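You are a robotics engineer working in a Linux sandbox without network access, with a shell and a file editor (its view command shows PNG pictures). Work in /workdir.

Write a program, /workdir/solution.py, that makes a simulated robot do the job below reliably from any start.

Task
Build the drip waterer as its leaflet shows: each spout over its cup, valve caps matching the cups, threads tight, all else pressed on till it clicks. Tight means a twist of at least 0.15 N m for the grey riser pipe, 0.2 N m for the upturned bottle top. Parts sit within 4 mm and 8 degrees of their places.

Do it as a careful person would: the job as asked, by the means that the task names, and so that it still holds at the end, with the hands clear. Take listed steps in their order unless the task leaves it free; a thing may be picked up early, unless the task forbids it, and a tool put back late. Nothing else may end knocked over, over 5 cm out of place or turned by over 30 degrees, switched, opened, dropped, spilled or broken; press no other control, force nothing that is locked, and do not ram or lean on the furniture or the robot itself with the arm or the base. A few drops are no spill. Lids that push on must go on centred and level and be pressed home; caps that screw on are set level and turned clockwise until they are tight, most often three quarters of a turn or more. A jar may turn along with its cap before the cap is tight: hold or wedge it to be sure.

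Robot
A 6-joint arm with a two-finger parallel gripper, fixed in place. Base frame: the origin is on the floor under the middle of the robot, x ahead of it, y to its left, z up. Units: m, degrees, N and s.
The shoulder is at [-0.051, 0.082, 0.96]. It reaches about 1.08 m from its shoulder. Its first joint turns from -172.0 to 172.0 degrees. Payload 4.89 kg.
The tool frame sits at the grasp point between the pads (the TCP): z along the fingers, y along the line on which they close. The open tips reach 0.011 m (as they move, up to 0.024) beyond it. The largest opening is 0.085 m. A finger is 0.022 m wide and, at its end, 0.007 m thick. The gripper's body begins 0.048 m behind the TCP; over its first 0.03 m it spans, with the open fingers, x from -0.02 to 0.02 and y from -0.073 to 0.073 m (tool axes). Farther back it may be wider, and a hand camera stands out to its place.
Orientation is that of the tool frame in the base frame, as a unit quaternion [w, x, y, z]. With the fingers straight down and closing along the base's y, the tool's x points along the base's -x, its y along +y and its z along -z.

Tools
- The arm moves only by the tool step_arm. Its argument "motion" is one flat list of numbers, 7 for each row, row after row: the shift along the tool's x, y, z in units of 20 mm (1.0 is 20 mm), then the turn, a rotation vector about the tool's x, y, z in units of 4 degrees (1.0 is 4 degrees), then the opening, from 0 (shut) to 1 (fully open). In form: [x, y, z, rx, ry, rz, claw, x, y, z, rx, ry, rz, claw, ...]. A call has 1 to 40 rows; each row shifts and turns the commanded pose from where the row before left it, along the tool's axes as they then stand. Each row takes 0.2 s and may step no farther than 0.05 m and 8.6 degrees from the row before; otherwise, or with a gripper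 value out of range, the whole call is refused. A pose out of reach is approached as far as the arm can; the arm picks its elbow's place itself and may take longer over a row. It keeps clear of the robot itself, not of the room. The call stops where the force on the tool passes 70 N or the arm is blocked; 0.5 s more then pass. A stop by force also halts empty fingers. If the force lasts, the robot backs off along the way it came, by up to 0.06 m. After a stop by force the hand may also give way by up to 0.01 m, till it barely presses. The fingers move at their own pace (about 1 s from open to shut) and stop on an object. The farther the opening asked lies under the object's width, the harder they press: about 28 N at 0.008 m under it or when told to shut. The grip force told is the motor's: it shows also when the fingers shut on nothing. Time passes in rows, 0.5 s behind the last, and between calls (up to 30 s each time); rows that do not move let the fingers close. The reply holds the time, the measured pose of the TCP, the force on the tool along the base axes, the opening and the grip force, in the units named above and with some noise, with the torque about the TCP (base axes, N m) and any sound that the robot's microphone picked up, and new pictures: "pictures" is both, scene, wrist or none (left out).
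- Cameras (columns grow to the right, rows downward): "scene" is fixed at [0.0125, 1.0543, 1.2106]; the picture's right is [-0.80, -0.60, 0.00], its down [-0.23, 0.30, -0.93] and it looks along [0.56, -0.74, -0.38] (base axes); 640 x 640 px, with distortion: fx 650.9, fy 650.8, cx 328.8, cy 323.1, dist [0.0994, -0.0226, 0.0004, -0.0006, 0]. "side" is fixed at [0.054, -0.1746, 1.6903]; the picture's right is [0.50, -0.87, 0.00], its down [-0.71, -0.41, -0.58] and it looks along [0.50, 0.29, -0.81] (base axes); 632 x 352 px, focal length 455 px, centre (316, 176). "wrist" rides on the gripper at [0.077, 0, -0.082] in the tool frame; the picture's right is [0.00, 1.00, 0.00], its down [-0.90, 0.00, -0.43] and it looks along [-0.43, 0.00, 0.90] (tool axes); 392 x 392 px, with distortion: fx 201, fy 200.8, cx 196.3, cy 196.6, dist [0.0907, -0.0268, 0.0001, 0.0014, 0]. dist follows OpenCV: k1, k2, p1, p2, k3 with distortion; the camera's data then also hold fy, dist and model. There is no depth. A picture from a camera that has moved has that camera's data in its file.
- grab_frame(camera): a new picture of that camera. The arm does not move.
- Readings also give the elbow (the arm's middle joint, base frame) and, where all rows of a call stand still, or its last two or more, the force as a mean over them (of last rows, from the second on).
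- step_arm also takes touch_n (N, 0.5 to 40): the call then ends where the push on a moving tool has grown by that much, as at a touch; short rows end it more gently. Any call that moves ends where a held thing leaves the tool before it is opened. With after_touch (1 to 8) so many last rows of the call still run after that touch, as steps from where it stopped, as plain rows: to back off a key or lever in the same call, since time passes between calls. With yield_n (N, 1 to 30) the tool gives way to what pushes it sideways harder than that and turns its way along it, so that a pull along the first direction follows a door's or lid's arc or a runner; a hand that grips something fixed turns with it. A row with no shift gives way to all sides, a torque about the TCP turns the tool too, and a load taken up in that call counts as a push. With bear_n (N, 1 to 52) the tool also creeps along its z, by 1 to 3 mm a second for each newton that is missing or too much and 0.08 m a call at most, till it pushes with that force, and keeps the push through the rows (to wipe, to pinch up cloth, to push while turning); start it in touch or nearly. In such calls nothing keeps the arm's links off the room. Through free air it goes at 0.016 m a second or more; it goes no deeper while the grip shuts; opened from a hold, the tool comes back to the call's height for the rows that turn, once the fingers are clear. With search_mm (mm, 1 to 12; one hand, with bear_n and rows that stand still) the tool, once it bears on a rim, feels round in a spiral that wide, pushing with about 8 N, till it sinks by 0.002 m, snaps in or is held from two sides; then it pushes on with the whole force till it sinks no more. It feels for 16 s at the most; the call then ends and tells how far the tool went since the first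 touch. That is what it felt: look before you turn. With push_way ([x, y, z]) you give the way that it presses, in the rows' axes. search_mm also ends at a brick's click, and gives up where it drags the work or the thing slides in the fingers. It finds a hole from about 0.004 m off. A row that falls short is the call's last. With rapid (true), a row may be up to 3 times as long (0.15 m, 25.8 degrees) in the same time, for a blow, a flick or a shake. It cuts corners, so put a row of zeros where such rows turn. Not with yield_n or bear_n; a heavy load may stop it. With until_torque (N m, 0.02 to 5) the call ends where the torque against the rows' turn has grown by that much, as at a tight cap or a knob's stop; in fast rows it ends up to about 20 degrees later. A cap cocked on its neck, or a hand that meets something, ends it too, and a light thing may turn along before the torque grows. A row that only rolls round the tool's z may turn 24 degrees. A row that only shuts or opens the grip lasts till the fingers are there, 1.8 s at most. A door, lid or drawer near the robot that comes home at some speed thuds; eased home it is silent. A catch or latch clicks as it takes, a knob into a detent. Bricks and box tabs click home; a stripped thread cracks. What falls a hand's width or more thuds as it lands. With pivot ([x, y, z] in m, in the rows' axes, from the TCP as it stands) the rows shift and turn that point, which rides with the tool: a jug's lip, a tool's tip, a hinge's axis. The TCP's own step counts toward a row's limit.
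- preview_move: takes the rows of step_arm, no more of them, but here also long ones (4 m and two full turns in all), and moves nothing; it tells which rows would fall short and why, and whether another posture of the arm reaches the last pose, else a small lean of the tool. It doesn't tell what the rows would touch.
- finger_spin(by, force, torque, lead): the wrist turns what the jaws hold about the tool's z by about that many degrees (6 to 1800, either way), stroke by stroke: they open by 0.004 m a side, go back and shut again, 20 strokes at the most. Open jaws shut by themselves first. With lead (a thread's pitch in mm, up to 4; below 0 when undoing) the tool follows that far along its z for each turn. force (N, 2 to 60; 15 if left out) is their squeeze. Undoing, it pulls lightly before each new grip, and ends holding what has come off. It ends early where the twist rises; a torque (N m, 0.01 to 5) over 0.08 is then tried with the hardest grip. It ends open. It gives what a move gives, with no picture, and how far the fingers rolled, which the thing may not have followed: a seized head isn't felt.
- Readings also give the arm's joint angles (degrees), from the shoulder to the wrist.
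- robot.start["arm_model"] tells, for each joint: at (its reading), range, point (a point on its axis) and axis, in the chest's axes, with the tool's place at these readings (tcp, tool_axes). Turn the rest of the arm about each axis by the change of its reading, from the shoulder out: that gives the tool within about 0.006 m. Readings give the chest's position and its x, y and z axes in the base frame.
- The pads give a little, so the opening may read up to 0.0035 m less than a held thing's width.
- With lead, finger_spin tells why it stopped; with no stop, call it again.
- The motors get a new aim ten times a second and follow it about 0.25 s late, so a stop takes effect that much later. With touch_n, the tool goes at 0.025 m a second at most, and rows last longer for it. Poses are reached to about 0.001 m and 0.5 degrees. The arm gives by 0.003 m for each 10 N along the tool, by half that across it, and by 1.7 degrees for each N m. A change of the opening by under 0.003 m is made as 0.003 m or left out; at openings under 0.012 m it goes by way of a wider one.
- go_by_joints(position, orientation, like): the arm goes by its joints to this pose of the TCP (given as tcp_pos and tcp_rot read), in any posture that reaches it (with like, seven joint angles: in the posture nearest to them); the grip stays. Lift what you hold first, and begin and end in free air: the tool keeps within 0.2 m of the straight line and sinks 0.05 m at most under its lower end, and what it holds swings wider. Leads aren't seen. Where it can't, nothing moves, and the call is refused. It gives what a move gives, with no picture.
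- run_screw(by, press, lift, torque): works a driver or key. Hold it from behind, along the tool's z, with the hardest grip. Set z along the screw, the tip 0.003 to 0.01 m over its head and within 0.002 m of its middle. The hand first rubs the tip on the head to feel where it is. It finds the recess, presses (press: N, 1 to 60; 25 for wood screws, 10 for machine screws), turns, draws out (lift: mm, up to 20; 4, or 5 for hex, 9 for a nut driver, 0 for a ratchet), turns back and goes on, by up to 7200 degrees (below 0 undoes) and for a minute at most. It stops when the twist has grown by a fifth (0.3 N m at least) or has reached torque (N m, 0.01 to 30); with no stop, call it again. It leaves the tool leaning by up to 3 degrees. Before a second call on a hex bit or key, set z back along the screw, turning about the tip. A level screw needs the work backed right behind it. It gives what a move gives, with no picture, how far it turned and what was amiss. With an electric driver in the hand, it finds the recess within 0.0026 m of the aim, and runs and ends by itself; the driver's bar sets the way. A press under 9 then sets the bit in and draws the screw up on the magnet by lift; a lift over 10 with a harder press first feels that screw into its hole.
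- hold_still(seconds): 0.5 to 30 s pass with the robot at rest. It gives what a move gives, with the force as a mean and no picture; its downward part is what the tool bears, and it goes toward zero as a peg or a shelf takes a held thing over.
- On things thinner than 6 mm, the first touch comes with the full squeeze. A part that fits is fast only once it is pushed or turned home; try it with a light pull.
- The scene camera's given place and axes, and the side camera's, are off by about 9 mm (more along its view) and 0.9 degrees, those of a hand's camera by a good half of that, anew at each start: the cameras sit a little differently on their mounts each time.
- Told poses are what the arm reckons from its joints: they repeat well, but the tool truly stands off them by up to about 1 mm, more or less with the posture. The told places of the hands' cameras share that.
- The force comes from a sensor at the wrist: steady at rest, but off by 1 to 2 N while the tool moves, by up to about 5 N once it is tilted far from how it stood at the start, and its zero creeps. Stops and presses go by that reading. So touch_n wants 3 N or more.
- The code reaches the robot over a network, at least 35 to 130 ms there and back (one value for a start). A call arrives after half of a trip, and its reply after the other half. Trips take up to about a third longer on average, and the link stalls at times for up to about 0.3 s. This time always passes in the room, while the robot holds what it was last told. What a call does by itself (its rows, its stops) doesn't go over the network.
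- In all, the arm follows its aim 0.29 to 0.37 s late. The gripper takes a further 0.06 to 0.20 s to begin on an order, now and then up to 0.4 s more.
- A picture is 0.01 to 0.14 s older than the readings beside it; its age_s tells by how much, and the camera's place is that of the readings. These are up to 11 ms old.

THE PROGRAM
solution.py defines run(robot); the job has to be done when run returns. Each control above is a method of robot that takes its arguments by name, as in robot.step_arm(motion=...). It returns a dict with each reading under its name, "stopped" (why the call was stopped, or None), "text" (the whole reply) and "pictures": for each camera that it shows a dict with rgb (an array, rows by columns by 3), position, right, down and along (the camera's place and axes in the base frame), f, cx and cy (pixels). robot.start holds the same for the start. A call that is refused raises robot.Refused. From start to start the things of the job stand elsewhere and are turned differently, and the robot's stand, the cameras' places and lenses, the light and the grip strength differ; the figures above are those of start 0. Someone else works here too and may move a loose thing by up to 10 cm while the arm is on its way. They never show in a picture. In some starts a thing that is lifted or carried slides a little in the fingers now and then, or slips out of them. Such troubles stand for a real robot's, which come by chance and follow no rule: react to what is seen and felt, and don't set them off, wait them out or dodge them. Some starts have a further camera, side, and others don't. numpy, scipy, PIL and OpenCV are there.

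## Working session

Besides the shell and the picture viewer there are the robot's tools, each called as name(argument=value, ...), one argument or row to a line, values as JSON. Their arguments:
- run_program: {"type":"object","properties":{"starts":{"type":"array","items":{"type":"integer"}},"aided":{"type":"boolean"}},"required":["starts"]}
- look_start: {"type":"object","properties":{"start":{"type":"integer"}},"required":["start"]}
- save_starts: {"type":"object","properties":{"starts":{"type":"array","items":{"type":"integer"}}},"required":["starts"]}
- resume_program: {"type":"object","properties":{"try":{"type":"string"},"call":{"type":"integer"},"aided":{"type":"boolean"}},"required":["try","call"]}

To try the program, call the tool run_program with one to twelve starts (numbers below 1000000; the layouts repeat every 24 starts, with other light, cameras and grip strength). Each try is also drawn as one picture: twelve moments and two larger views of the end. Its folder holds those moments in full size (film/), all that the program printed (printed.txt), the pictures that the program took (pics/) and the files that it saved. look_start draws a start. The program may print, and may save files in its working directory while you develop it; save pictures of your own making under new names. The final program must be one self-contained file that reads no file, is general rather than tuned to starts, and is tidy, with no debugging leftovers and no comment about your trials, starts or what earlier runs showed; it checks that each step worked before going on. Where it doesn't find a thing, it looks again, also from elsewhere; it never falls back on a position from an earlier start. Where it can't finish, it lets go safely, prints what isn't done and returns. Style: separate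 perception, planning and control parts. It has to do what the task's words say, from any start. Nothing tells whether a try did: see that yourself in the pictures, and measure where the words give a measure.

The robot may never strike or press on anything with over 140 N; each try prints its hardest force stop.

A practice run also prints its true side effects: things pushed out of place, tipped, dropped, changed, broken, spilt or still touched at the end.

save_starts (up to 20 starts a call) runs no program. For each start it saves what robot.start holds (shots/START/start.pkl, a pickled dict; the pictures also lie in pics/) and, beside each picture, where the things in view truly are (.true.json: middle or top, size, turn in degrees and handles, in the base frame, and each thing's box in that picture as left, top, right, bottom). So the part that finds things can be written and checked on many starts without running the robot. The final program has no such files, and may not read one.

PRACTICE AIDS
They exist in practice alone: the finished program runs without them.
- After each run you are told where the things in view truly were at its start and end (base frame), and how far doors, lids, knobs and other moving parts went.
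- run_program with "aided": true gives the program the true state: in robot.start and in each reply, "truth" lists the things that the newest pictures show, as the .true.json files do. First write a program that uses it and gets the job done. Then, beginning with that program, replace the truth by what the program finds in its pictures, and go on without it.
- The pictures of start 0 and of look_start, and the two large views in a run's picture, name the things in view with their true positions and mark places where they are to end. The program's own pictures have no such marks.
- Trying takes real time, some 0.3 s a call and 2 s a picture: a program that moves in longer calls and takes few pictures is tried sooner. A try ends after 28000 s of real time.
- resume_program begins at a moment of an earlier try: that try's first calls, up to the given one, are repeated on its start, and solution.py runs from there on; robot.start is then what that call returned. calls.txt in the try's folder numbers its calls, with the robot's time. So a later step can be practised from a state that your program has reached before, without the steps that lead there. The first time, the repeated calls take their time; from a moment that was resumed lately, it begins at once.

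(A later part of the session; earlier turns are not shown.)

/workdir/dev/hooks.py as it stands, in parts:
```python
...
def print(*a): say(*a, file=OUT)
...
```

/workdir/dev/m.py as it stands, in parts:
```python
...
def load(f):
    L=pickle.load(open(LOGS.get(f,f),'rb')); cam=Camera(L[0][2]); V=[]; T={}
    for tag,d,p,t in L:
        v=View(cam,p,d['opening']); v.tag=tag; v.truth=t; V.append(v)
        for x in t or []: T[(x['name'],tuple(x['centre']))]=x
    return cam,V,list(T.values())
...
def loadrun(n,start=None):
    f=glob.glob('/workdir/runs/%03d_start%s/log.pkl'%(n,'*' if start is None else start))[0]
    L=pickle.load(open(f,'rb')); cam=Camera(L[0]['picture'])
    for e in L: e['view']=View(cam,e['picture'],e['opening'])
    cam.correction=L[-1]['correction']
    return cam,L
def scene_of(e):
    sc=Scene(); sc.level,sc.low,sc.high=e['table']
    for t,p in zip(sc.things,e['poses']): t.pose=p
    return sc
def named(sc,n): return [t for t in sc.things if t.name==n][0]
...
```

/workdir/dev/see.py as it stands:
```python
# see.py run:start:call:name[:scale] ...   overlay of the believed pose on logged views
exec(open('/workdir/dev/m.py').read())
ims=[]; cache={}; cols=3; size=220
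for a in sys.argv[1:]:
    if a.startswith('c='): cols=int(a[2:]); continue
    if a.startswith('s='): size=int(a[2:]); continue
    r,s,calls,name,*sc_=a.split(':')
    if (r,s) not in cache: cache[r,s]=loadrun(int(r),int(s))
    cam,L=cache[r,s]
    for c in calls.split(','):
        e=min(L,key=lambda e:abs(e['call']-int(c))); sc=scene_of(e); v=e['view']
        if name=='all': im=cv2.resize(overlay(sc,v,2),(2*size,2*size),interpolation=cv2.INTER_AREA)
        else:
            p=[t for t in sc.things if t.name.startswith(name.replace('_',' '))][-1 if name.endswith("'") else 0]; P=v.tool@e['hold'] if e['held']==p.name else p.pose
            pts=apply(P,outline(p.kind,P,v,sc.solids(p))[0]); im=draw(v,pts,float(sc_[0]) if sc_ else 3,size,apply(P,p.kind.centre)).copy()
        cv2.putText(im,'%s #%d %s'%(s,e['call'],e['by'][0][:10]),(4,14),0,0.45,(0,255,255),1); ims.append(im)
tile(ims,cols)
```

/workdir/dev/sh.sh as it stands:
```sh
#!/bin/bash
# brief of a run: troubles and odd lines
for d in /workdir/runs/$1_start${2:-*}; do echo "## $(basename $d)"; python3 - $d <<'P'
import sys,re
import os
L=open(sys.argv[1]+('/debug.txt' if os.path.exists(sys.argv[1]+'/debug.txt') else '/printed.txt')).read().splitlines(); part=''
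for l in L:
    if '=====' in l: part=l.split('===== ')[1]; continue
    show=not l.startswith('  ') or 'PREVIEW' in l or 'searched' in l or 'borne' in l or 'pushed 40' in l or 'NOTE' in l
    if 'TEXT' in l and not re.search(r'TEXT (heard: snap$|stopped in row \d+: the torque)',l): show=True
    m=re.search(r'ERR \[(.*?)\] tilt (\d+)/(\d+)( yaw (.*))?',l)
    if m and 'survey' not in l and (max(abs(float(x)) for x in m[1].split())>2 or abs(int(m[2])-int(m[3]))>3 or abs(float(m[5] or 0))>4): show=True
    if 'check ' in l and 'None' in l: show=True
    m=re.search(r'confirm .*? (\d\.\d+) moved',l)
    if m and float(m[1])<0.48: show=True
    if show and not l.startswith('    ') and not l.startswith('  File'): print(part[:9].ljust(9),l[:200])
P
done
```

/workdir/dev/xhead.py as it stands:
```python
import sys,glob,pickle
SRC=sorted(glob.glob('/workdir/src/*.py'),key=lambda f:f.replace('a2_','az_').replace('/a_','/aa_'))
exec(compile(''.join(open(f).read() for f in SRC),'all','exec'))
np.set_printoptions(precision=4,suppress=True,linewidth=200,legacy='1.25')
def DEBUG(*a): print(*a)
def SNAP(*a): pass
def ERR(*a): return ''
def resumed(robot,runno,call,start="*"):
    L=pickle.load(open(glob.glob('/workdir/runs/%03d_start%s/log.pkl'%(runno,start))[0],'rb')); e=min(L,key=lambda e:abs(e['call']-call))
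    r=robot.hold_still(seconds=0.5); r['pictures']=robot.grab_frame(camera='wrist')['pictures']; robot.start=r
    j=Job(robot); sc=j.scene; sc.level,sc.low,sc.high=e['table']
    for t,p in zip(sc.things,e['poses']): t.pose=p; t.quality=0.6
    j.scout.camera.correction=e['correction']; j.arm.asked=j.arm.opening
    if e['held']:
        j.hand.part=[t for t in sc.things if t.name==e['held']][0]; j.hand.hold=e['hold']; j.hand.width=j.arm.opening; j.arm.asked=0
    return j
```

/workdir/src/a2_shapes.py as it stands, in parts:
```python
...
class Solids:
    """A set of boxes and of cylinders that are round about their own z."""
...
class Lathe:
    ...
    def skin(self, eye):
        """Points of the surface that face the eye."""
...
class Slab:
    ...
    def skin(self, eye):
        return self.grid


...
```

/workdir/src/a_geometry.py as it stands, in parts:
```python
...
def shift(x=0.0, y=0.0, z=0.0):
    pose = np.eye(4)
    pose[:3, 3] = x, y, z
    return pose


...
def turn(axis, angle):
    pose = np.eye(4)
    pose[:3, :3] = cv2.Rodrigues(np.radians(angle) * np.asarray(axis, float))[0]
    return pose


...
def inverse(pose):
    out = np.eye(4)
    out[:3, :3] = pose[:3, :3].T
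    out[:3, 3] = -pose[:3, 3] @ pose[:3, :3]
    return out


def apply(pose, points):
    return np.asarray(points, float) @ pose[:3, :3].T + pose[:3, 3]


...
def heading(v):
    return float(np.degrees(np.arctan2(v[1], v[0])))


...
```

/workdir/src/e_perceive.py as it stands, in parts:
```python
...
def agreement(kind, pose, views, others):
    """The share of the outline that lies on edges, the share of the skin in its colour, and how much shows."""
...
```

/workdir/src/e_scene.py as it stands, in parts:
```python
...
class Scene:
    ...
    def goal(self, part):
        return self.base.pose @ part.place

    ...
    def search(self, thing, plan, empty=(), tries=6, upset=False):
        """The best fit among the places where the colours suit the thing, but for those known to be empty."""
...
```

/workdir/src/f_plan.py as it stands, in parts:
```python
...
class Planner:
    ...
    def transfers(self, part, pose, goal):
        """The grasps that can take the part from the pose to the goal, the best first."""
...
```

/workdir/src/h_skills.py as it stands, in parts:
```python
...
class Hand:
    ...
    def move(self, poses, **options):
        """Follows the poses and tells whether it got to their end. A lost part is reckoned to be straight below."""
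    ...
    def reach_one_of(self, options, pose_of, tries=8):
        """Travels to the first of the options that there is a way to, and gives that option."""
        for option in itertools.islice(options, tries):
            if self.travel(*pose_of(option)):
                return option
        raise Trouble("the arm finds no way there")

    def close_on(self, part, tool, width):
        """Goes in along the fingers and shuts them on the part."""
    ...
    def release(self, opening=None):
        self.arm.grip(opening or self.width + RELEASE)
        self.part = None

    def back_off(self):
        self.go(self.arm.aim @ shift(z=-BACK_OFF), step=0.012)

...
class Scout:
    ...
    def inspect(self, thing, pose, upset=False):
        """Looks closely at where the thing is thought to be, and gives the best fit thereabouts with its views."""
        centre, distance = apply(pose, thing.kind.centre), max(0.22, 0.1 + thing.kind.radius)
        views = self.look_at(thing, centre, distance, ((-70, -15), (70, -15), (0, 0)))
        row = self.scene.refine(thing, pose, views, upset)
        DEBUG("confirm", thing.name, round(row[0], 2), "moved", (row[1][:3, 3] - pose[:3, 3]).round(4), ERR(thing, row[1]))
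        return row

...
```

```bash
cd /workdir; cat > dev/r1.sh <<'E'
#!/bin/bash
# first round only
dev/sh.sh $1 $2 | awk '/^review/{n++} n<1' | grep -v "searched for\|PREVIEW\|stops so far: [0-9]*, the hardest at [0-9]* N$" | cut -c1-${3:-165}
E
for s in 29 0 19 17 4; do dev/r1.sh 023 $s | head -30; done; grep -h doubt runs/023_start*/debug.txt | awk '{$1="";$2="";print}' | sort | uniq -c;  dev/r1.sh 023 36 | head -30
```

```text
## 023_start29
survey      79s #56 confirm block 0.18 moved [-0.0007  0.0001  0.    ] 
red cup     119s #81 NOTE slips {"blue cup's spout": 0.9, 'lid': 0.0}
red valve   328s #197 pushed 40 [0.7172 0.3524 0.8089] ['snap']
white val   486s #291 pushed 40 [0.7279 0.1273 0.8092] ['snap']
blue cup'   615s #364 TEXT heard: thud
blue cup'   622s #364 NOTE let go of blue cup's spout at [0.686 0.201 0.792]
blue cup' blue cup's spout: it slipped out of the fingers
blue cup'   638s #375 confirm blue cup's spout 0.14 moved [-0.0028  0.0016  0.0012] ERR [  6.3 -72.7 -31.8] tilt 0/0 yaw -102.8
blue cup'   652s #384 confirm blue cup's spout 0.22 moved [ 0.0014  0.0001 -0.0014] ERR [-5.8 25.8  3.3] tilt 92/0 yaw -13.7
blue cup'   668s #393 confirm blue cup's spout 0.09 moved [-0.0009  0.0019  0.0008] ERR [-143.3 -106.3   98. ] tilt 92/93 yaw -147.2
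blue cup'   701s #411 confirm blue cup's spout 0.58 moved [-0.0002  0.0001  0.    ] ERR [ 1.3  0.3 -1.9] tilt 92/93 yaw -171.9
blue cup'   716s #414 check blue cup's spout [0. 0. 0.] ERR [ 1.3  0.3 -1.9] tilt 92/93 yaw -171.9
strainer    1100s #601 confirm strainer 0.64 moved [-0.0002  0.0002 -0.001 ] ERR [ 0.3  0.1 -0.8] tilt 0/4
strainer    1164s #636 check strainer [0. 0. 0.] ERR [ 0.3  0.1 -0.8] tilt 0/4
bottle to bottle top: the move was refused (row 1 steps farther than a row can; nothing moved)
lid         1407s #747 NOTE let go of lid at [0.513 0.645 0.737]
lid       lid: it slipped out of the fingers
lid         1421s #758 confirm lid 0.0 moved [0.0001 0.0012 0.    ] 
## 023_start0
red cup     95s #63 NOTE slips {"red cup's spout": 0.9, 'blue valve cap': 0.0}
blue valv   376s #230 NOTE let go of blue valve cap at [0.5   0.162 0.798]
blue valv blue valve cap: it slipped out of the fingers
blue valv   432s #262 pushed 40 [0.675  0.1473 0.8091] ['snap']
red cup's   523s #314 NOTE let go of red cup's spout at [0.642 0.298 0.792]
red cup's red cup's spout: it slipped out of the fingers
red cup's   542s #325 confirm red cup's spout 0.19 moved [ 0.0009  0.0031 -0.0029] ERR [-6.3  5.9 28.9] tilt 0/85 yaw -25.4
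red cup's   555s #334 confirm red cup's spout 0.29 moved [-0.0005 -0.0013  0.003 ] ERR [ 16.9 -23.3  39.7] tilt 117/85 yaw -161.5
red cup's   571s #343 confirm red cup's spout 0.2 moved [ 0.0019 -0.0013 -0.0014] ERR [  26.9 -124.3   38. ] tilt 137/85 yaw -159.0
red cup's   604s #361 confirm red cup's spout 0.29 moved [ 0.005  -0.0008 -0.0025] ERR [ 25.7 -11.2  14.4] tilt 92/85 yaw 76.5
red cup's   618s #364 check red cup's spout [0. 0. 0.] ERR [-0.6  0.3  0.5] tilt 88/85 yaw 54.7
## 023_start19
red cup     83s #60 NOTE slips {"white cup's spout": 0.6, 'bottle top': 0.0}
yellow cu   112s #78 confirm yellow cup 0.67 moved [ 0.0006 -0.0073  0.    ] ERR [ 3.6  0.1 -0. ] tilt 0/0 yaw -2.3
yellow cu   119s #81 check yellow cup [0. 0. 0.] ERR [ 3.6  0.1 -0. ] tilt 0/0 yaw -2.3
yellow cu   137s #90 check base [ 0.7 -1.1  0. ] ERR [ 2.1 -0.2 -0. ] tilt 0/0 yaw -0.5
blue cup    159s #104 confirm blue cup 0.61 moved [-0.0007 -0.0003  0.    ] ERR [ 2.2  0.7 -0. ] tilt 0/0 yaw 2.3
blue cup  blue cup: it does not slide onto its seat
blue cup    437s #275 check blue cup [0. 0. 0.] ERR [ 2.7  0.6 -0. ] tilt 0/0 yaw -2.2
white cup   450s #284 confirm white cup 0.58 moved [ 0.0008 -0.0021  0.    ] ERR [ 2.4  1.  -0. ] tilt 0/0 yaw 0.7
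white cup   453s #287 check white cup [-0.2 -1.2  0. ] ERR [ 2.2 -0.2 -0. ] tilt 0/0 yaw 0.7
red valve red valve cap: there is no way to take it
red valve   507s #319 confirm red valve cap 0.67 moved [ 0.     -0.0002  0.    ] ERR [2.1 0.5 0.5] tilt 0/0
red valve   517s #322 check red valve cap [0. 0. 0.] ERR [2.1 0.5 0.5] tilt 0/0
red valve   543s #332 check base [ 1.  -0.8  0. ] ERR [ 2.5  0.  -0. ] tilt 0/0 yaw -0.1
blue valv   675s #410 pushed 40 [0.5801 0.3241 0.8098] ['snap']
red cup's   758s #461 confirm red cup's spout 0.67 moved [-0.0002 -0.0019  0.    ] ERR [ 1.4 -2.4 -0. ] tilt 0/1 yaw 0.3
red cup's   763s #464 check red cup's spout [0. 0. 0.] ERR [ 1.4 -2.4 -0. ] tilt 0/1 yaw 0.3
red cup's   791s #476 pushed 40 [0.547  0.4766 0.8173] ['snap']
white cup   904s #543 confirm white cup's spout 0.66 moved [0.002  0.0002 0.    ] ERR [ 2.1 -1.  -0. ] tilt 0/1 yaw 0.1
white cup   909s #546 check white cup's spout [0. 0. 0.] ERR [ 2.1 -1.  -0. ] tilt 0/1 yaw 0.1
white cup   922s #553 NOTE let go of white cup's spout at [0.547 0.177 0.766]
white cup white cup's spout: it slipped out of the fingers
white cup   936s #564 confirm white cup's spout 0.13 moved [ 0.0028  0.0014 -0.007 ] ERR [ 7.7 25.9 39. ] tilt 0/78 yaw -76.7
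white cup   950s #573 confirm white cup's spout 0.58 moved [ 0.0002 -0.0001  0.0001] ERR [ 1.8 -0.2 -0.7] tilt 77/78 yaw 30.1
white cup   964s #576 check white cup's spout [-1.  -0.7  0. ] ERR [ 1.2 -0.2 -0.7] tilt 77/78 yaw 29.3
white cup   978s #584 check base [ 1.2 -0.4  0. ] ERR [ 2.6  0.5 -0. ] tilt 0/0 yaw -0.5
white cup   1035s #627 check base [ 0.7 -0.3  0. ] ERR [ 2.1  0.6 -0. ] tilt 0/0 yaw -0.3
white cup   1059s #640 confirm white cup's spout 0.5 moved [-0.0015 -0.0008 -0.0006] ERR [ 3.2 -0.3  2.9] tilt 4/5 yaw 4.1
white cup   1063s #643 check white cup's spout [0. 0. 0.] ERR [ 3.2 -0.3  2.9] tilt 4/5 yaw 4.1
white cup   1083s #657 check white cup's spout [0. 0. 0.] ERR [ 1.4 -3.1 -1. ] tilt 0/0 yaw 8.8
## 023_start17
red cup     94s #63 NOTE slips {"blue cup's spout": 0.15, 'bottle top': 0.9}
yellow cu   135s #91 TEXT stopped in row 10: the held thing left the tool; the commanded pose is now the measured one
yellow cu yellow cup: it slipped out of the fingers
yellow cu   139s #92 TEXT stopped in row 3: the held thing left the tool; the commanded pose is now the measured one
red valve   317s #197 pushed 40 [0.6246 0.3889 0.8086] ['snap']
yellow va   372s #229 pushed 40 [0.621  0.3137 0.8088] ['snap']
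white val   481s #293 pushed 40 [0.6153 0.1631 0.8088] ['snap']
yellow cu   577s #345 pushed 40 [0.5871 0.3162 0.815 ] ['snap']
blue cup'   609s #367 NOTE let go of blue cup's spout at [ 0.61  -0.007  0.751]
blue cup' blue cup's spout: it slipped out of the fingers
white cup   668s #404 confirm white cup's spout 0.03 moved [-0.0009 -0.0022  0.0022] ERR [47.7 22.7 55. ] tilt 0/92 yaw -50.1
white cup   682s #413 confirm white cup's spout 0.46 moved [0.0038 0.002  0.0045] ERR [-1.2  0.4 -0.7] tilt 92/92 yaw -95.7
white cup   692s #416 check white cup's spout [0. 0. 0.] ERR [-1.2  0.4 -0.7] tilt 92/92 yaw -95.7
drain cap   818s #487 pushed 40 [0.6132 0.1165 0.808 ] ['snap']
bottle to   1043s #587 NOTE let go of bottle top at [0.324 0.471 0.768]
bottle to bottle top: it slipped out of the fingers
bottle to   1057s #598 confirm bottle top 0.07 moved [ 0.0101 -0.012   0.    ] 
## 023_start4
red cup     92s #63 NOTE slips {"blue cup's spout": 0.3, 'yellow valve cap': 0.0}
red valve   288s #178 pushed 40 [0.6229 0.2655 0.8093] ['snap']
yellow va   314s #199 NOTE let go of yellow valve cap at [0.74  0.179 0.743]
yellow va yellow valve cap: it slipped out of the fingers
yellow va   365s #231 pushed 40 [0.622  0.1905 0.8091] ['snap']
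white val   468s #294 pushed 40 [0.6183 0.0406 0.8092] ['snap']
blue cup'   600s #370 NOTE let go of blue cup's spout at [ 0.586 -0.085  0.75 ]
blue cup' blue cup's spout: it slipped out of the fingers
white cup   660s #407 confirm white cup's spout 0.05 moved [-0.0002  0.0029 -0.0021] ERR [26.6 36.8 51.7] tilt 0/95 yaw -66.6
white cup   674s #416 confirm white cup's spout 0.55 moved [0.     0.0003 0.0005] ERR [-2.   0.4  2.9] tilt 92/95 yaw -114.6
white cup   686s #419 check white cup's spout [0. 0. 0.] ERR [-2.   0.4  2.9] tilt 92/95 yaw -114.6
      1   doubt blue cup 0.23
      1   doubt blue cup's spout 0.15
      1   doubt blue valve cap 0.0
      1   doubt bottle top 0.02
      1   doubt bottle top 0.64
      1   doubt bottle top 0.69
      1   doubt bottle top 0.72
      1   doubt bottle top 0.8
      1   doubt drain cap 0.0
      1   doubt drain cap 0.43
      1   doubt lid 0.0
      1   doubt lid 0.6
      1   doubt red cup 0.1
      1   doubt red cup 0.47
      1   doubt red cup 0.53
      1   doubt red cup's spout 0.14
      1   doubt red valve cap 0.0
      1   doubt riser pipe 0.21
      9   doubt strainer 0.0
      1   doubt white cup 0.19
      1   doubt white cup's spout 0.1
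      1   doubt white valve cap 0.04
      1   doubt yellow cup 0.2
      1   doubt yellow cup's spout 0.11
      1   doubt yellow valve cap 0.03
## 023_start36
red cup     94s #63 NOTE slips {'white valve cap': 0.3, 'red cup': 0.3}
red cup     99s #66 NOTE let go of red cup at [0.604 0.127 0.764]
red cup   red cup: it slipped out of the fingers
red cup     113s #77 confirm red cup 0.14 moved [-0.003  -0.0082  0.    ] ERR [39.  22.2  0.2] tilt 0/0 yaw 135.3
red cup     129s #86 confirm red cup 0.58 moved [ 0.     -0.0004 -0.0004] ERR [-2.5 -1.9  0.2] tilt 0/0 yaw 30.3
red cup     133s #89 check red cup [0. 0. 0.] ERR [-2.5 -1.9  0.2] tilt 0/0 yaw 30.3
red cup     147s #97 check base [-0.6  0.   0. ] ERR [-0.5  2.1  0.2] tilt 0/0 yaw -0.4
red cup     156s #102 check red cup [0. 0. 0.] ERR [ 2.  -2.7  0.2] tilt 0/0 yaw 30.6
blue cup    239s #152 check blue cup [1.1 0.6 0. ] ERR [1.3 2.2 0.2] tilt 0/0 yaw -0.4
white cup   252s #161 confirm white cup 0.53 moved [0.0002 0.0003 0.    ] ERR [0.  2.1 0.2] tilt 0/0 yaw -0.7
white cup   255s #164 check white cup [0. 0. 0.] ERR [0.  2.1 0.2] tilt 0/0 yaw -0.7
white cup   280s #177 check white cup [0. 0. 0.] ERR [1.7 2.7 0.2] tilt 0/0 yaw -0.4
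yellow va   385s #238 pushed 40 [0.7561 0.2599 0.8091] ['snap']
blue valv   399s #249 confirm blue valve cap 0.66 moved [ 0.0002 -0.0009  0.    ] ERR [0.1 2.1 0.7] tilt 0/0
blue valv   405s #252 check blue valve cap [0. 0. 0.] ERR [0.1 2.1 0.7] tilt 0/0
white val   466s #290 NOTE let go of white valve cap at [0.631 0.222 0.83 ]
white val white valve cap: it slipped out of the fingers
white val   479s #301 confirm white valve cap 0.0 moved [0. 0. 0.] ERR [ 72.4 -46.5  -0.3] tilt 0/86
white val   493s #310 confirm white valve cap 0.66 moved [ 0.0206 -0.002  -0.0012] ERR [0.7 1.5 0.3] tilt 90/86
white val   504s #313 check white valve cap [0. 0. 0.] ERR [0.7 1.5 0.3] tilt 90/86
white val   581s #354 pushed 40 [0.7476 0.1101 0.8089] ['snap']
red cup's   634s #380 pushed 40 [0.7263 0.3363 0.8198] ['snap']
blue cup'   722s #429 check base [0.2 0.3 0. ] ERR [0.3 2.3 0.2] tilt 0/0 yaw -0.4
white cup   778s #459 pushed 40 [0.7062 0.1016 0.8166] ['snap']
drain cap   838s #493 check drain cap [0. 0. 0.] ERR [0.4 2.1 0.2] tilt 0/0
riser pip   873s #513 check base [0. 0. 0.] ERR [0.1 2.1 0.2] tilt 0/0 yaw -0.4
strainer    1020s #567 check base [0. 0. 0.] ERR [0.1 2.1 0.2] tilt 0/0 yaw -0.4
bottle to   1068s #592 check base [0. 0. 0.] ERR [0.1 2.1 0.2] tilt 0/0 yaw -0.4
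lid         1223s #647 check base [0. 0. 0.] ERR [0.1 2.1 0.2] tilt 0/0 yaw -0.4
```

```bash
cd /workdir; grep -B8 -A14 "refused" runs/023_start29/debug.txt | cut -c1-170 | head -50; echo; grep -A45 "===== blue cup$" runs/023_start19/debug.txt | cut -c1-150 | grep -v checked | head -60
```

```text
  1229s #672 check base [0. 0. 0.] ERR [ 0.4 -0.3  0. ] tilt 0/0 yaw -0.3
  1233s #674 lowered [ 0.1  0.7 28.6] [0.9, 2.0, -0.6]
  1241s #677 lowered [0.7 0.1 9.6] [0.7, 1.7, -0.5]
  1270s #684 stroke 37 2.4 over seat 7.2 0.02 [-0.07, 0.12, 0.07] [-0.8, 2.5, 5.4]
  1296s #688 stroke 37 2.7 over seat 4.5 0.01 [0.09, 0.2, 0.04] [-1.1, 2.5, 5.9]
  1308s #692 TEXT stopped in row 37: the torque grew by the amount asked; the commanded pose is now the measured one
  1331s #698 twists [0.07 0.07 0.06 0.06 0.07 0.06]
  1331s #698 stroke 37 2.7 over seat 1.8 -0.01 [-0.08, 0.04, 0.05] [0.2, 0.6, -1.8]
bottle top: the move was refused (row 1 steps farther than a row can; nothing moved)
  1334s #700 ===== bottle top
  1346s #709 confirm bottle top 0.59 moved [-0.0003  0.0003  0.0011] 
  1357s #714 TEXT stopped in row 21: the torque grew by the amount asked; the commanded pose is now the measured one
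  1377s #725 twists [0.15 0.18 0.21 0.23 0.24 0.26 0.25 0.27 0.26 0.27 0.29]
  1377s #725 stroke 23 1.3 over seat 1.6 0.02 [-0.09, 0.0, 0.31] [-0.1, 0.4, -1.3]
  1380s #728 checked 0.59 0.58 0.1
  1380s #728 check bottle top [0. 0. 0.] 
  1380s #728 ===== lid
  1394s #737 confirm lid 0.8 moved [0.0002 0.0002 0.    ] 
  1397s #739 grasp (0.024, 0.008, 0.008, 0, inf) 30
  1397s #740 checked 0.74 0.74 0.1
  1397s #740 check lid [0. 0. 0.] 
  1407s #747 NOTE let go of lid at [0.513 0.645 0.737]
lid: it slipped out of the fingers

  146s #95 ===== blue cup
  159s #104 confirm blue cup 0.61 moved [-0.0007 -0.0003  0.    ] ERR [ 2.2  0.7 -0. ] tilt 0/0 yaw 2.3
  163s #106 grasp (0.033, 0.009, 0.008, 24, inf) 120
  163s #107 check blue cup [-0.8 -0.4  0. ] ERR [ 1.4  0.3 -0. ] tilt 0/0 yaw 2.3
  177s #115 check base [ 0. -1.  0.] ERR [ 1.5 -0.1 -0. ] tilt 0/0 yaw -0.3
  181s #117 lowered [ 0.4 -0.5  8.8] [1.1, -0.1, 0.3]
  186s #120 lowered [ 1.  -0.6  8.5] [2.8, -1.7, 0.1]
  190s #123 lowered [-0.8  1.3  8.9] [0.9, -0.5, 0.0]
  195s #126 lowered [0.5 0.2 8.5] [1.7, 0.1, 0.0]
  200s #129 lowered [-0.5 -1.   8.9] [1.0, -1.1, 0.7]
  204s #132 lowered [-0.4  1.1  8.6] [1.3, 0.4, 0.5]
  209s #135 lowered [-0.1 -0.8  8.8] [-1.6, -2.4, -0.8]
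  214s #138 lowered [ 2.8 -1.1  8.9] [1.6, -1.0, -0.3]
  218s #141 lowered [-2.4  1.3  8.8] [-2.5, -0.6, 0.2]
  223s #144 lowered [ 2.6 -0.9  8.7] [1.4, 0.0, 0.0]
  227s #147 lowered [ 1.2 -2.6 10. ] [2.0, -0.9, -1.9]
  232s #150 lowered [-1.2  1.5  8.8] [-0.8, 1.8, 0.5]
  236s #153 lowered [-2.2 -0.8  9. ] [0.2, -0.3, -0.3]
  240s #158 check base [ 0.1 -1.1  0. ] ERR [ 1.5 -0.2 -0. ] tilt 0/0 yaw -0.3
  243s #160 lowered [ 0.8 -0.2  8.9] [1.4, 0.0, -0.4]
  248s #163 lowered [ 0.9 -0.7  8.8] [3.1, -2.3, -1.1]
  252s #166 lowered [-0.9  1.4  8.6] [1.0, -0.1, 0.0]
  257s #169 lowered [0.8 0.1 8.8] [2.5, 1.0, 0.8]
  262s #172 lowered [-0.1 -1.1  8.7] [1.0, -1.2, -0.7]
  266s #175 lowered [-0.9  1.   8.8] [1.2, -0.1, -0.2]
  271s #178 lowered [-0.4 -0.9  8.9] [0.0, -0.8, -0.5]
  275s #181 lowered [ 3.  -1.5  8.5] [2.6, -0.7, 0.2]
  280s #184 lowered [-2.3  1.5  8.9] [-2.3, -0.1, 0.0]
  285s #187 lowered [ 2.8 -1.3  8.9] [1.8, -0.6, -0.1]
  289s #190 lowered [ 1.6 -2.4  8.7] [1.4, -0.8, -0.6]
  294s #193 lowered [-0.8  1.9  8.9] [-0.4, 1.1, -0.1]
  298s #196 lowered [-2.5 -0.9 10. ] [0.0, 0.0, -1.2]
  302s #201 check base [ 0.3 -1.1  0. ] ERR [ 1.7 -0.2 -0. ] tilt 0/0 yaw -0.3
  305s #203 lowered [ 0.3 -0.1  9. ] [0.8, -0.6, -0.1]
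  310s #206 lowered [ 1.1 -0.8  8.7] [3.1, -3.2, -0.9]
  315s #209 lowered [-1.   1.2  8.9] [1.8, -0.6, -0.1]
  319s #212 lowered [0.6 0.5 8.7] [1.9, 0.2, -0.1]
  324s #215 lowered [-0.2 -1.2  8.9] [0.7, -0.9, -0.3]
  329s #218 lowered [-0.4  1.5  8.8] [1.3, 0.0, -0.2]
  333s #221 lowered [-0.4 -0.9  8.8] [-0.6, -0.9, -0.8]
  338s #224 lowered [ 3.  -1.3  9.2] [1.5, -1.0, -2.2]
  342s #227 lowered [-1.9  1.2  9. ] [-1.9, -0.2, -0.2]
--
  382s #249 ===== blue cup
  398s #258 confirm blue cup 0.6 moved [ 0.0009  0.     -0.0086] ERR [ 2.  -0.7 -0.2] tilt 0/0 yaw -0.7
  404s #260 grasp (0.033, 0.009, 0.008, 0, inf) 240
  404s #261 check blue cup [0. 0. 0.] ERR [ 2.  -0.7 -0.2] tilt 0/0 yaw -0.7
  429s #270 check base [-0.7 -0.8  0. ] ERR [ 0.7  0.1 -0. ] tilt 0/0 yaw -0.1
  434s #272 lowered [-0.3 -0.8  0.6] [0.5, 0.0, 0.5]
  437s #275 check blue cup [0. 0. 0.] ERR [ 2.7  0.6 -0. ] tilt 0/0 yaw -2.2
  437s #275 ===== white cup
  450s #284 confirm white cup 0.58 moved [ 0.0008 -0.0021  0.    ] ERR [ 2.4  1.  -0. ] tilt 0/0 yaw 0.7
  453s #286 grasp (0.033, 0.009, 0.008, 0, inf) 195
  453s #287 check white cup [-0.2 -1.2  0. ] ERR [ 2.2 -0.2 -0. ] tilt 0/0 yaw 0.7
  470s #295 check base [-0.3 -1.   0. ] ERR [ 1.1 -0.1 -0. ] tilt 0/0 yaw -0.2
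  475s #297 lowered [ 0.7  0.1 -0.2] [-0.1, -0.1, 2.6]
  478s #300 check white cup [0. 0. 0.] ERR [ 0.4  0.6 -0. ] tilt 0/0 yaw -0.2
  478s #300 ===== red valve cap
  491s #309 confirm red valve cap 0.66 moved [ 0.0016 -0.0009  0.    ] ERR [2.  0.6 0.5] tilt 0/0
red valve cap: there is no way to take it
```

```bash
cd /workdir; python dev/see.py 23:19:107,111,115,158:blue_cup:2 23:36:86,83,89,102:red_cup:3 c=4 s=190
```

```text
(no output)
```

View /workdir/v/a.png

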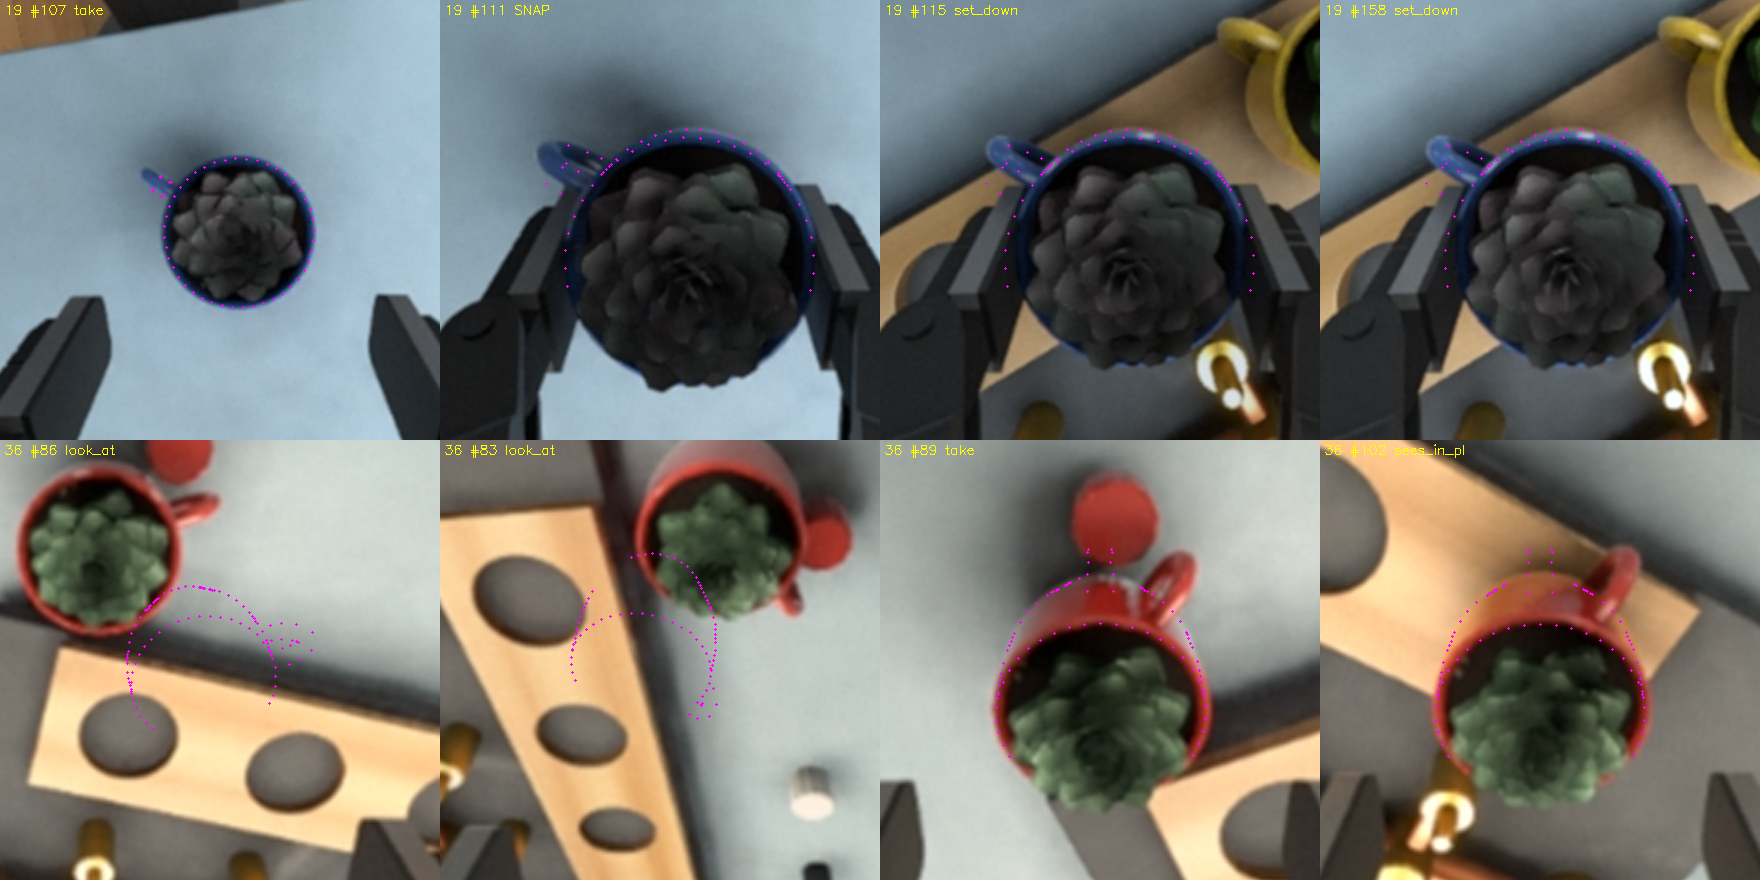

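```bash
cd /workdir; cat > dev/stat.py <<'E'
import glob,re,collections,sys,os,pickle
import numpy as np
runs=sys.argv[1]
seqs=collections.defaultdict(list)
for d in sorted(glob.glob('runs/%s_start*'%runs)):
    f=d+'/debug.txt' if os.path.exists(d+'/debug.txt') else d+'/printed.txt'
    L=open(f).read().splitlines(); part=''; cur=[]
    for i,l in enumerate(L):
        if '=====' in l: part=l.split('===== ')[1]
        if 'left the tool' in l and 'left the tool' not in L[i-1]+L[i-2]: print(d[5:],part,l[:60], '| since grasp', [x.split()[0:2] for x in L[:i] if ' grasp ' in x][-1])
        m=re.search(r'lowered \[(.*?)\]',l)
        if m: cur.append(float(m[1].split()[2]))
        elif cur: seqs[part.split()[-1]].append((d[5:],cur)); cur=[]
for k,v in seqs.items():
    n=2 if k in('pipe','top') else 1
    ok=[c[-1] for _,c in v if len(c)==n]
    print(k,len(v),'first-go',len(ok),np.percentile(ok,[0,10,50,90,100]).round(1))
    for d,c in v:
        if len(c)!=n: print('    ',d,c[:14])
E
python dev/stat.py '02[1-3]'
```

```text
021_start13 blue cup   180s #116 TEXT stopped in row 5: the held thing left the t | since grasp ['172s', '#108']
021_start7 yellow cup's spout   557s #352 TEXT stopped in row 4: the held thing left the t | since grasp ['551s', '#346']
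021_start9 white cup's spout   644s #397 TEXT stopped in row 4: the held thing left the t | since grasp ['638s', '#391']
023_start17 yellow cup   135s #91 TEXT stopped in row 10: the held thing left the t | since grasp ['127s', '#83']
023_start19 strainer   1342s #781 TEXT stopped in row 4: the held thing left the  | since grasp ['1336s', '#776']
023_start19 strainer   1366s #800 TEXT heard: thud | stopped in row 17: the held  | since grasp ['1358s', '#792']
cup 114 first-go 108 [-1.3 -0.2  0.5  1.1  8.4]
     021_start10 [7.2, 8.8, 4.8, 6.4, 6.0, -0.4]
     023_start19 [8.8, 8.5, 8.9, 8.5, 8.9, 8.6, 8.8, 8.9, 8.8, 8.7, 10.0, 8.8, 9.0]
     023_start19 [8.9, 8.8, 8.6, 8.8, 8.7, 8.8, 8.9, 8.5, 8.9, 8.9, 8.7, 8.9, 10.0]
     023_start19 [9.0, 8.7, 8.9, 8.7, 8.9, 8.8, 8.8, 9.2, 9.0, 8.8, 8.8, 9.0, 8.8]
     023_start21 [7.7, 13.5, 13.9]
     023_start21 [7.5, 7.7, 8.1, 8.2, 8.0, 8.0, 7.9, 8.6, 13.5, 8.4]
cap 110 first-go 107 [-2.3  0.4  1.5  2.   2.7]
     021_start7 [8.7, 0.9]
     023_start19 [10.7, 14.2, 3.6]
     023_start19 [8.9, 11.7, 11.6, 1.1]
spout 85 first-go 74 [-0.3  0.4  1.2  2.2  4.2]
     021_start6 [11.3, 1.7]
     021_start9 [10.5, 1.5]
     023_start17 [12.4, 1.4]
     023_start18 [10.7, 0.8]
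     023_start19 [10.2, 0.6]
     023_start19 [9.2, 15.4, 15.2, 15.8, 14.8, 15.0, 14.5, 16.9, 16.0, 16.8, 16.9, 16.4, 16.4]
     023_start22 [16.5, 3.8]
     023_start22 [11.5, 11.6, -1.0]
     023_start29 [11.6, 14.5, 2.8]
     023_start3 [11.6, 1.7]
     023_start4 [11.2, 1.0]
pipe 27 first-go 20 [6.1 6.1 6.2 7.5 8.9]
     021_start10 [0.5]
     021_start5 [-0.4]
     023_start0 [0.2]
     023_start18 [0.0]
     023_start21 [0.3]
     023_start22 [0.6]
     023_start29 [-0.7]
strainer 20 first-go 18 [-0.1  0.2  0.4  1.2  2.1]
     023_start19 [22.8, 1.9]
     023_start29 [20.7, -0.6]
top 19 first-go 15 [ 9.5  9.5  9.7  9.9 10. ]
     021_start10 [29.7, 12.8, 12.6, 9.7]
     021_start14 [0.2]
     021_start6 [-0.2]
     023_start19 [32.1, 24.2, 11.9, 11.0]
lid 17 first-go 17 [-0.5  0.3  0.9  1.6  1.9]
```

```bash
cd /workdir; cat > dev/fin.py <<'E'
# final true errors against the base, from the aided logs
import glob,pickle,sys,numpy as np
for f in sorted(glob.glob('runs/%s_start*/log.pkl'%sys.argv[1])):
    L=pickle.load(open(f,'rb')); es=[e for e in L if 'review' in e['by']]
    if not es or not es[0]['truth']: continue
    T={}
    for e in es[:3]:
        for t in e['truth']: T[t['name'],round(t['centre'][0],2),round(t['centre'][1],2)]=t
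    b=[t for t in T.values() if 'base' in t['name']][0]; a=np.radians(b['yaw']); R=np.array([[np.cos(a),np.sin(a)],[-np.sin(a),np.cos(a)]])
    w=lambda x:(x+180)%360-180
    cups=[round(w(t['yaw']-b['yaw']+60)) for t in T.values() if 'cup' in t['name']]
    sp=[round(w(t['yaw']-b['yaw'])) for t in T.values() if 'spout' in t['name']]
    print(f.split('/')[1],'cups',cups,'spouts',sp,'tilts',max(t['tilt'] for t in T.values()))
E
python dev/fin.py '023'
```

```text
023_start0 cups [1, -2, -1, 0] spouts [0, 1, 1, 0] tilts 0
023_start17 cups [1, 0, 0, 0] spouts [-1, -1, -1, 0] tilts 0
023_start18 cups [1, -2, 1, -2] spouts [-1, 0, 0, -64] tilts 83
023_start19 cups [-3, 2, 0, 3] spouts [-3, -8, -2, -1] tilts 0
023_start21 cups [-4, 1, 0, 0] spouts [-93, -93, -93, 13] tilts 45
023_start22 cups [-1, -2, 0, 1] spouts [1, 1, 1, 0] tilts 0
023_start29 cups [1, -2, 0, 0] spouts [-1, -2, 0, -3] tilts 0
023_start3 cups [0, 0, -1, 1] spouts [1, 1, 0, 0] tilts 0
023_start36 cups [-31, 0, 0, -2] spouts [-1, -1, 0, 0] tilts 0
023_start4 cups [-1, -1, -2, 1] spouts [-1, -3, 2, 0] tilts 0
```

```bash
cd /workdir; cat > dev/t8.py <<'E'
# in-hand change between the picture at the grasp and that over the goal
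exec(open('/workdir/dev/m.py').read())
PLANE=np.eye(6)[[0,2,4]]
def in_tool(kind,hold,view):
    pose=view.tool@hold; R=view.tool[:3,:3]
    freedom=np.array([[*R[:,0],0,0,0],[*R[:,2],0,0,0],[0,0,0,*R[:,1]]])
    return fit(kind,pose,[view],Solids(),freedom,(8,6,4,3,2,1.5))
for a in sys.argv[1:]:
    r,s=map(int,a.split(':')); cam,L=loadrun(r,s); snap=None
    for e in L:
        if e['by'][0]=='SNAP': snap=e
        elif e['by'][0]=='set_down' and e['held'] and snap is not None and snap['held']==e['held']:
            p=named(scene_of(e),e['held']); k=p.kind; v0,v1=snap['view'],e['view']
            pts=np.concatenate([q for _,q in skin(k,v0.tool@snap['hold'],v0,Solids())] or [np.zeros((0,3))])
            h0=inverse(v0.tool)@in_tool(k,snap['hold'],v0); h1=inverse(v1.tool)@in_tool(k,h0,v1)
            d=(apply(h1,k.centre)-apply(h0,k.centre))*1000; d0=(apply(h0,k.centre)-apply(snap['hold'],k.centre))*1000
            q0=agreement(k,v0.tool@h0,[v0],Solids()); q1=agreement(k,v1.tool@h0,[v1],Solids()); q2=agreement(k,v1.tool@h1,[v1],Solids())
            print(a,e['call'],e['held'][:16].ljust(16),'first',d0[[0,2]].round(1),round(gap(h0,snap['hold'])[1],1),'change',d[[0,2]].round(1),round(gap(h0,h1)[1],1),'q %.2f %.2f %.2f n %d'%(q0[0],q1[0],q2[0],q0[2]))
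            snap=None
E
python dev/t8.py 23:19 23:22
```

```text
23:19 64 red cup          first [ 0.3 -0.1] 0.0 change [-0.1  0. ] 0.0 q 0.66 0.72 0.73 n 80
23:19 90 yellow cup       first [-0.8 -2.4] 7.1 change [-0.6  1.2] 1.3 q 0.67 0.60 0.77 n 49
23:19 115 blue cup         first [-2.2  2.6] 7.9 change [ 2.9 -8.8] 1.3 q 0.59 0.53 0.62 n 35
23:19 270 blue cup         first [-0.8 -0. ] 1.0 change [ 0.1 -0.2] 0.0 q 0.63 0.69 0.69 n 81
23:19 295 white cup        first [-0.3 -0.8] 0.4 change [ 0.  -0.4] 0.1 q 0.67 0.68 0.69 n 71
23:19 332 red valve cap    first [-1.   2.9] 4.2 change [-1.1  4.3] 11.6 q 0.77 0.70 0.92 n 27
23:19 369 yellow valve cap first [-1.3  1.2] 3.5 change [-0.9  1. ] 0.5 q 0.81 0.77 0.83 n 23
23:19 400 blue valve cap   first [-1.1  2.3] 3.3 change [-0.8  0.8] 0.8 q 0.79 0.82 0.86 n 23
23:19 432 white valve cap  first [-0.7  0.4] 3.9 change [-0.9  0.9] 0.8 q 0.60 0.75 0.78 n 23
23:19 472 red cup's spout  first [ 0.  -0.6] 0.0 change [0.7 0.6] 0.1 q 0.55 0.53 0.59 n 37
23:19 499 yellow cup's spo first [-2.4  1.9] 0.1 change [ 1.1 -3. ] 0.3 q 0.36 0.30 0.40 n 33
23:19 528 blue cup's spout first [-1.4  2. ] 0.7 change [ 0.5 -0.8] 0.4 q 0.37 0.37 0.36 n 31
23:19 584 white cup's spou first [-1.3  3.7] 3.4 change [ 0. -1.] 6.6 q 0.59 0.65 0.76 n 46
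23:19 651 white cup's spou first [0.9 0. ] 0.9 change [-1.6  1.2] 0.9 q 0.33 0.32 0.32 n 45
23:19 677 drain cap        first [-2.8  2. ] 3.3 change [-0.9  1.3] 0.2 q 0.89 0.74 0.81 n 17
23:19 709 riser pipe       first [1.1 1.6] 1.2 change [-0.9 -1.3] 1.8 q 0.55 0.52 0.62 n 109
23:19 830 strainer         first [-1.6  3.3] 1.2 change [-0.3  0.6] 0.8 q 0.80 0.77 0.80 n 27
23:19 889 bottle top       first [3.4 4.4] 6.1 change [13.3 14.4] 21.0 q 0.77 0.22 0.39 n 40
23:19 974 lid              first [ 1.  -1.8] 1.7 change [ 0.  -0.5] 0.3 q 0.74 0.65 0.68 n 51
23:22 67 red cup          first [0.2 0.2] 2.0 change [-0.5  1.4] 1.4 q 0.67 0.64 0.72 n 63
23:22 92 yellow cup       first [-0.3  0.9] 0.3 change [0.1 0.3] 0.5 q 0.69 0.70 0.76 n 78
23:22 117 blue cup         first [0.6 0.8] 0.6 change [-0.4  0.3] 0.2 q 0.67 0.63 0.67 n 71
23:22 142 white cup        first [0.2 0.3] 0.7 change [-0.  -0.4] 0.1 q 0.73 0.73 0.73 n 71
23:22 167 red valve cap    first [-1.9  3.4] 2.8 change [-1.1  1.3] 0.8 q 0.88 0.76 0.78 n 23
23:22 198 yellow valve cap first [-1.4  2.5] 3.0 change [-0.9  1.2] 0.4 q 0.82 0.89 0.92 n 20
23:22 230 blue valve cap   first [-1.5  2.1] 3.3 change [-0.4 -0.1] 1.5 q 0.69 0.64 0.72 n 23
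23:22 262 white valve cap  first [ 0.1 -0.4] 2.9 change [-2.9  3.5] 5.3 q 0.65 0.78 0.80 n 20
23:22 344 red cup's spout  first [-0.6  2.5] 0.8 change [-2.1  0.7] 0.3 q 0.63 0.19 0.43 n 34
23:22 373 yellow cup's spo first [1.1 1.6] 1.9 change [-0.9  0.1] 0.3 q 0.71 0.53 0.61 n 27
23:22 399 blue cup's spout first [1.2 5.9] 2.3 change [  1.4 -12.4] 0.1 q 0.33 0.40 0.41 n 27
23:22 425 white cup's spou first [-2.8  7.8] 1.1 change [ 0.6 -3.6] 5.3 q 0.56 0.68 0.70 n 27
23:22 450 white cup's spou first [-1.8 14.6] 7.2 change [ -2.2 -13.1] 12.7 q 0.59 0.45 0.66 n 34
23:22 535 drain cap        first [-5.2  8.1] 4.2 change [ 0.  -0.3] 0.9 q 0.84 0.84 0.83 n 21
23:22 590 riser pipe       first [-0.5  0.2] 3.1 change [-0.1  0.1] 0.3 q 0.60 0.59 0.60 n 88
23:22 642 strainer         first [ 2.8 -3.2] 1.4 change [ 0.2 -0. ] 0.4 q 0.90 0.80 0.82 n 24
23:22 668 bottle top       first [ 1.2 -0.8] 1.3 change [-1.2 -2.2] 1.7 q 0.64 0.56 0.66 n 93
23:22 726 lid              first [-0.2  2.2] 2.6 change [-0.6  0.2] 0.3 q 0.72 0.60 0.64 n 50
```

```bash
cd /workdir; cat dev/xhead.py > solution.py; cat >> solution.py <<'E'
def run(robot):
    j=resumed(robot,23,657,19); sc=j.scene
    part=[p for p in sc.parts if p.name=="white cup's spout"][0]
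    def tr(): print([(t['centre'],t['yaw']) for t in robot.grab_frame(camera='wrist')['truth'] if 'base' in t['name'] or 'spout' in t['name'] and t['centre'][1]<0.28])
    tr()
    row=j.scout.inspect(part,part.pose,True); goal=sc.goal(part)
    print('off',(inverse(goal)@row[1])[:3,3],heading((inverse(goal)@row[1])[:3,0]))
    part.pose=row[1]
    _, grasp = j.hand.reach_one_of(j.planner.transfers(part, part.pose, goal), lambda option: [part.pose @ option[1].tool @ shift(z=-BACK_OFF), option[1].opening])
    j.hand.close_on(part, part.pose @ grasp.tool, grasp.width)
    for k in range(1,5):
        j.hand.move([goal@turn(Z,heading((inverse(goal)@row[1])[:3,0])+3*k)@grasp.tool]*2); print(j.arm.reading['torque'],j.arm.reading['ft_force'],j.arm.sounds); tr()
    j.hand.release(); j.hand.back_off(); tr()
E
```

```text
(no output)
```

resume_program(
  try="023_start19",
  call=657,
  aided=true,
)

```text
start 19: the program ran to its end; ended at 1112 s after 28 calls; force stops 0; side effects: none; picture: runs/025_start19/film.png
truly, at the start (base frame, m): slate waterer base middle [0.523, 0.38, 0.749], turned -90.0 degrees; red succulent cup middle [0.34, 0.245, 0.757], turned -25.0 degrees; orange strainer middle [0.408, 0.698, 0.728], turned -141.0 degrees; blue succulent cup middle [0.309, 0.031, 0.757], turned -133.0 degrees; white succulent cup middle [0.382, 0.655, 0.757], turned -138.0 degrees; yellow succulent cup middle [0.493, 0.915, 0.757], turned 148.0 degrees; blue valve cap middle [0.349, 0.528, 0.73], turned 19.0 degrees; yellow valve cap middle [0.332, 0.424, 0.73], turned -32.0 degrees; copper spout middle [0.558, 0.024, 0.787], turned -173.0 degrees; copper spout middle [0.499, 0.017, 0.787], turned -173.0 degrees; copper spout middle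 [0.618, 0.031, 0.787], turned -173.0 degrees; white valve cap middle [0.272, 0.423, 0.73], turned -59.0 degrees; copper spout middle [0.678, 0.039, 0.787], turned -173.0 degrees; black drain cap middle [0.415, 0.447, 0.73], turned -98.0 degrees; grey riser pipe middle [0.334, 0.83, 0.735], turned -177.0 degrees; red valve cap middle [0.34, 0.751, 0.73], turned 162.0 degrees
truly, at the end (base frame, m): slate waterer base middle [0.523, 0.38, 0.749], turned -90.0 degrees; red succulent cup middle [0.474, 0.472, 0.775], turned -153.0 degrees; orange strainer middle [0.408, 0.698, 0.728], turned -142.0 degrees; blue succulent cup middle [0.472, 0.321, 0.775], turned -148.0 degrees; white succulent cup middle [0.473, 0.247, 0.775], turned -150.0 degrees; yellow succulent cup middle [0.474, 0.396, 0.775], turned -147.0 degrees; blue valve cap middle [0.578, 0.325, 0.775], turned -11.0 degrees; yellow valve cap middle [0.579, 0.4, 0.775], turned -38.0 degrees; copper spout middle [0.512, 0.327, 0.82], turned -93.0 degrees; copper spout middle [0.512, 0.254, 0.82], turned -99.0 degrees; copper spout middle [0.512, 0.401, 0.82], turned -92.0 degrees; white valve cap middle [0.578, 0.25, 0.775], turned -92.0 degrees; copper spout middle [0.512, 0.476, 0.82], turned -91.0 degrees; black drain cap middle [0.415, 0.447, 0.73], turned -98.0 degrees; grey riser pipe middle [0.334, 0.83, 0.735], turned -177.0 degrees; red valve cap middle [0.579, 0.475, 0.775], turned -77.0 degrees
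[([0.523, 0.38, 0.749], -90.0), ([0.512, 0.254, 0.82], -99.0)]
confirm white cup's spout 0.48 moved [-0.0003 -0.0011  0.0023] 
off [0.0003 0.0011 0.0023] -2.716661108741365
[-0.25, 0.11, -0.36] [-0.9, -5.6, 7.7] []
[([0.523, 0.38, 0.749], -90.0), ([0.512, 0.254, 0.82], -99.0)]
[-0.55, 0.08, -0.57] [-0.8, -5.3, 7.8] []
[([0.523, 0.38, 0.749], -90.0), ([0.512, 0.254, 0.82], -99.0)]
[-0.91, 0.56, -0.89] [-2.3, -7.0, 11.1] []
[([0.523, 0.38, 0.749], -90.0), ([0.512, 0.254, 0.82], -99.0)]
[-1.24, 0.64, -0.92] [-1.1, -4.2, 10.6] []
[([0.523, 0.38, 0.749], -90.0), ([0.512, 0.254, 0.82], -99.0)]
[([0.523, 0.38, 0.749], -90.0), ([0.512, 0.254, 0.82], -99.0)]
```

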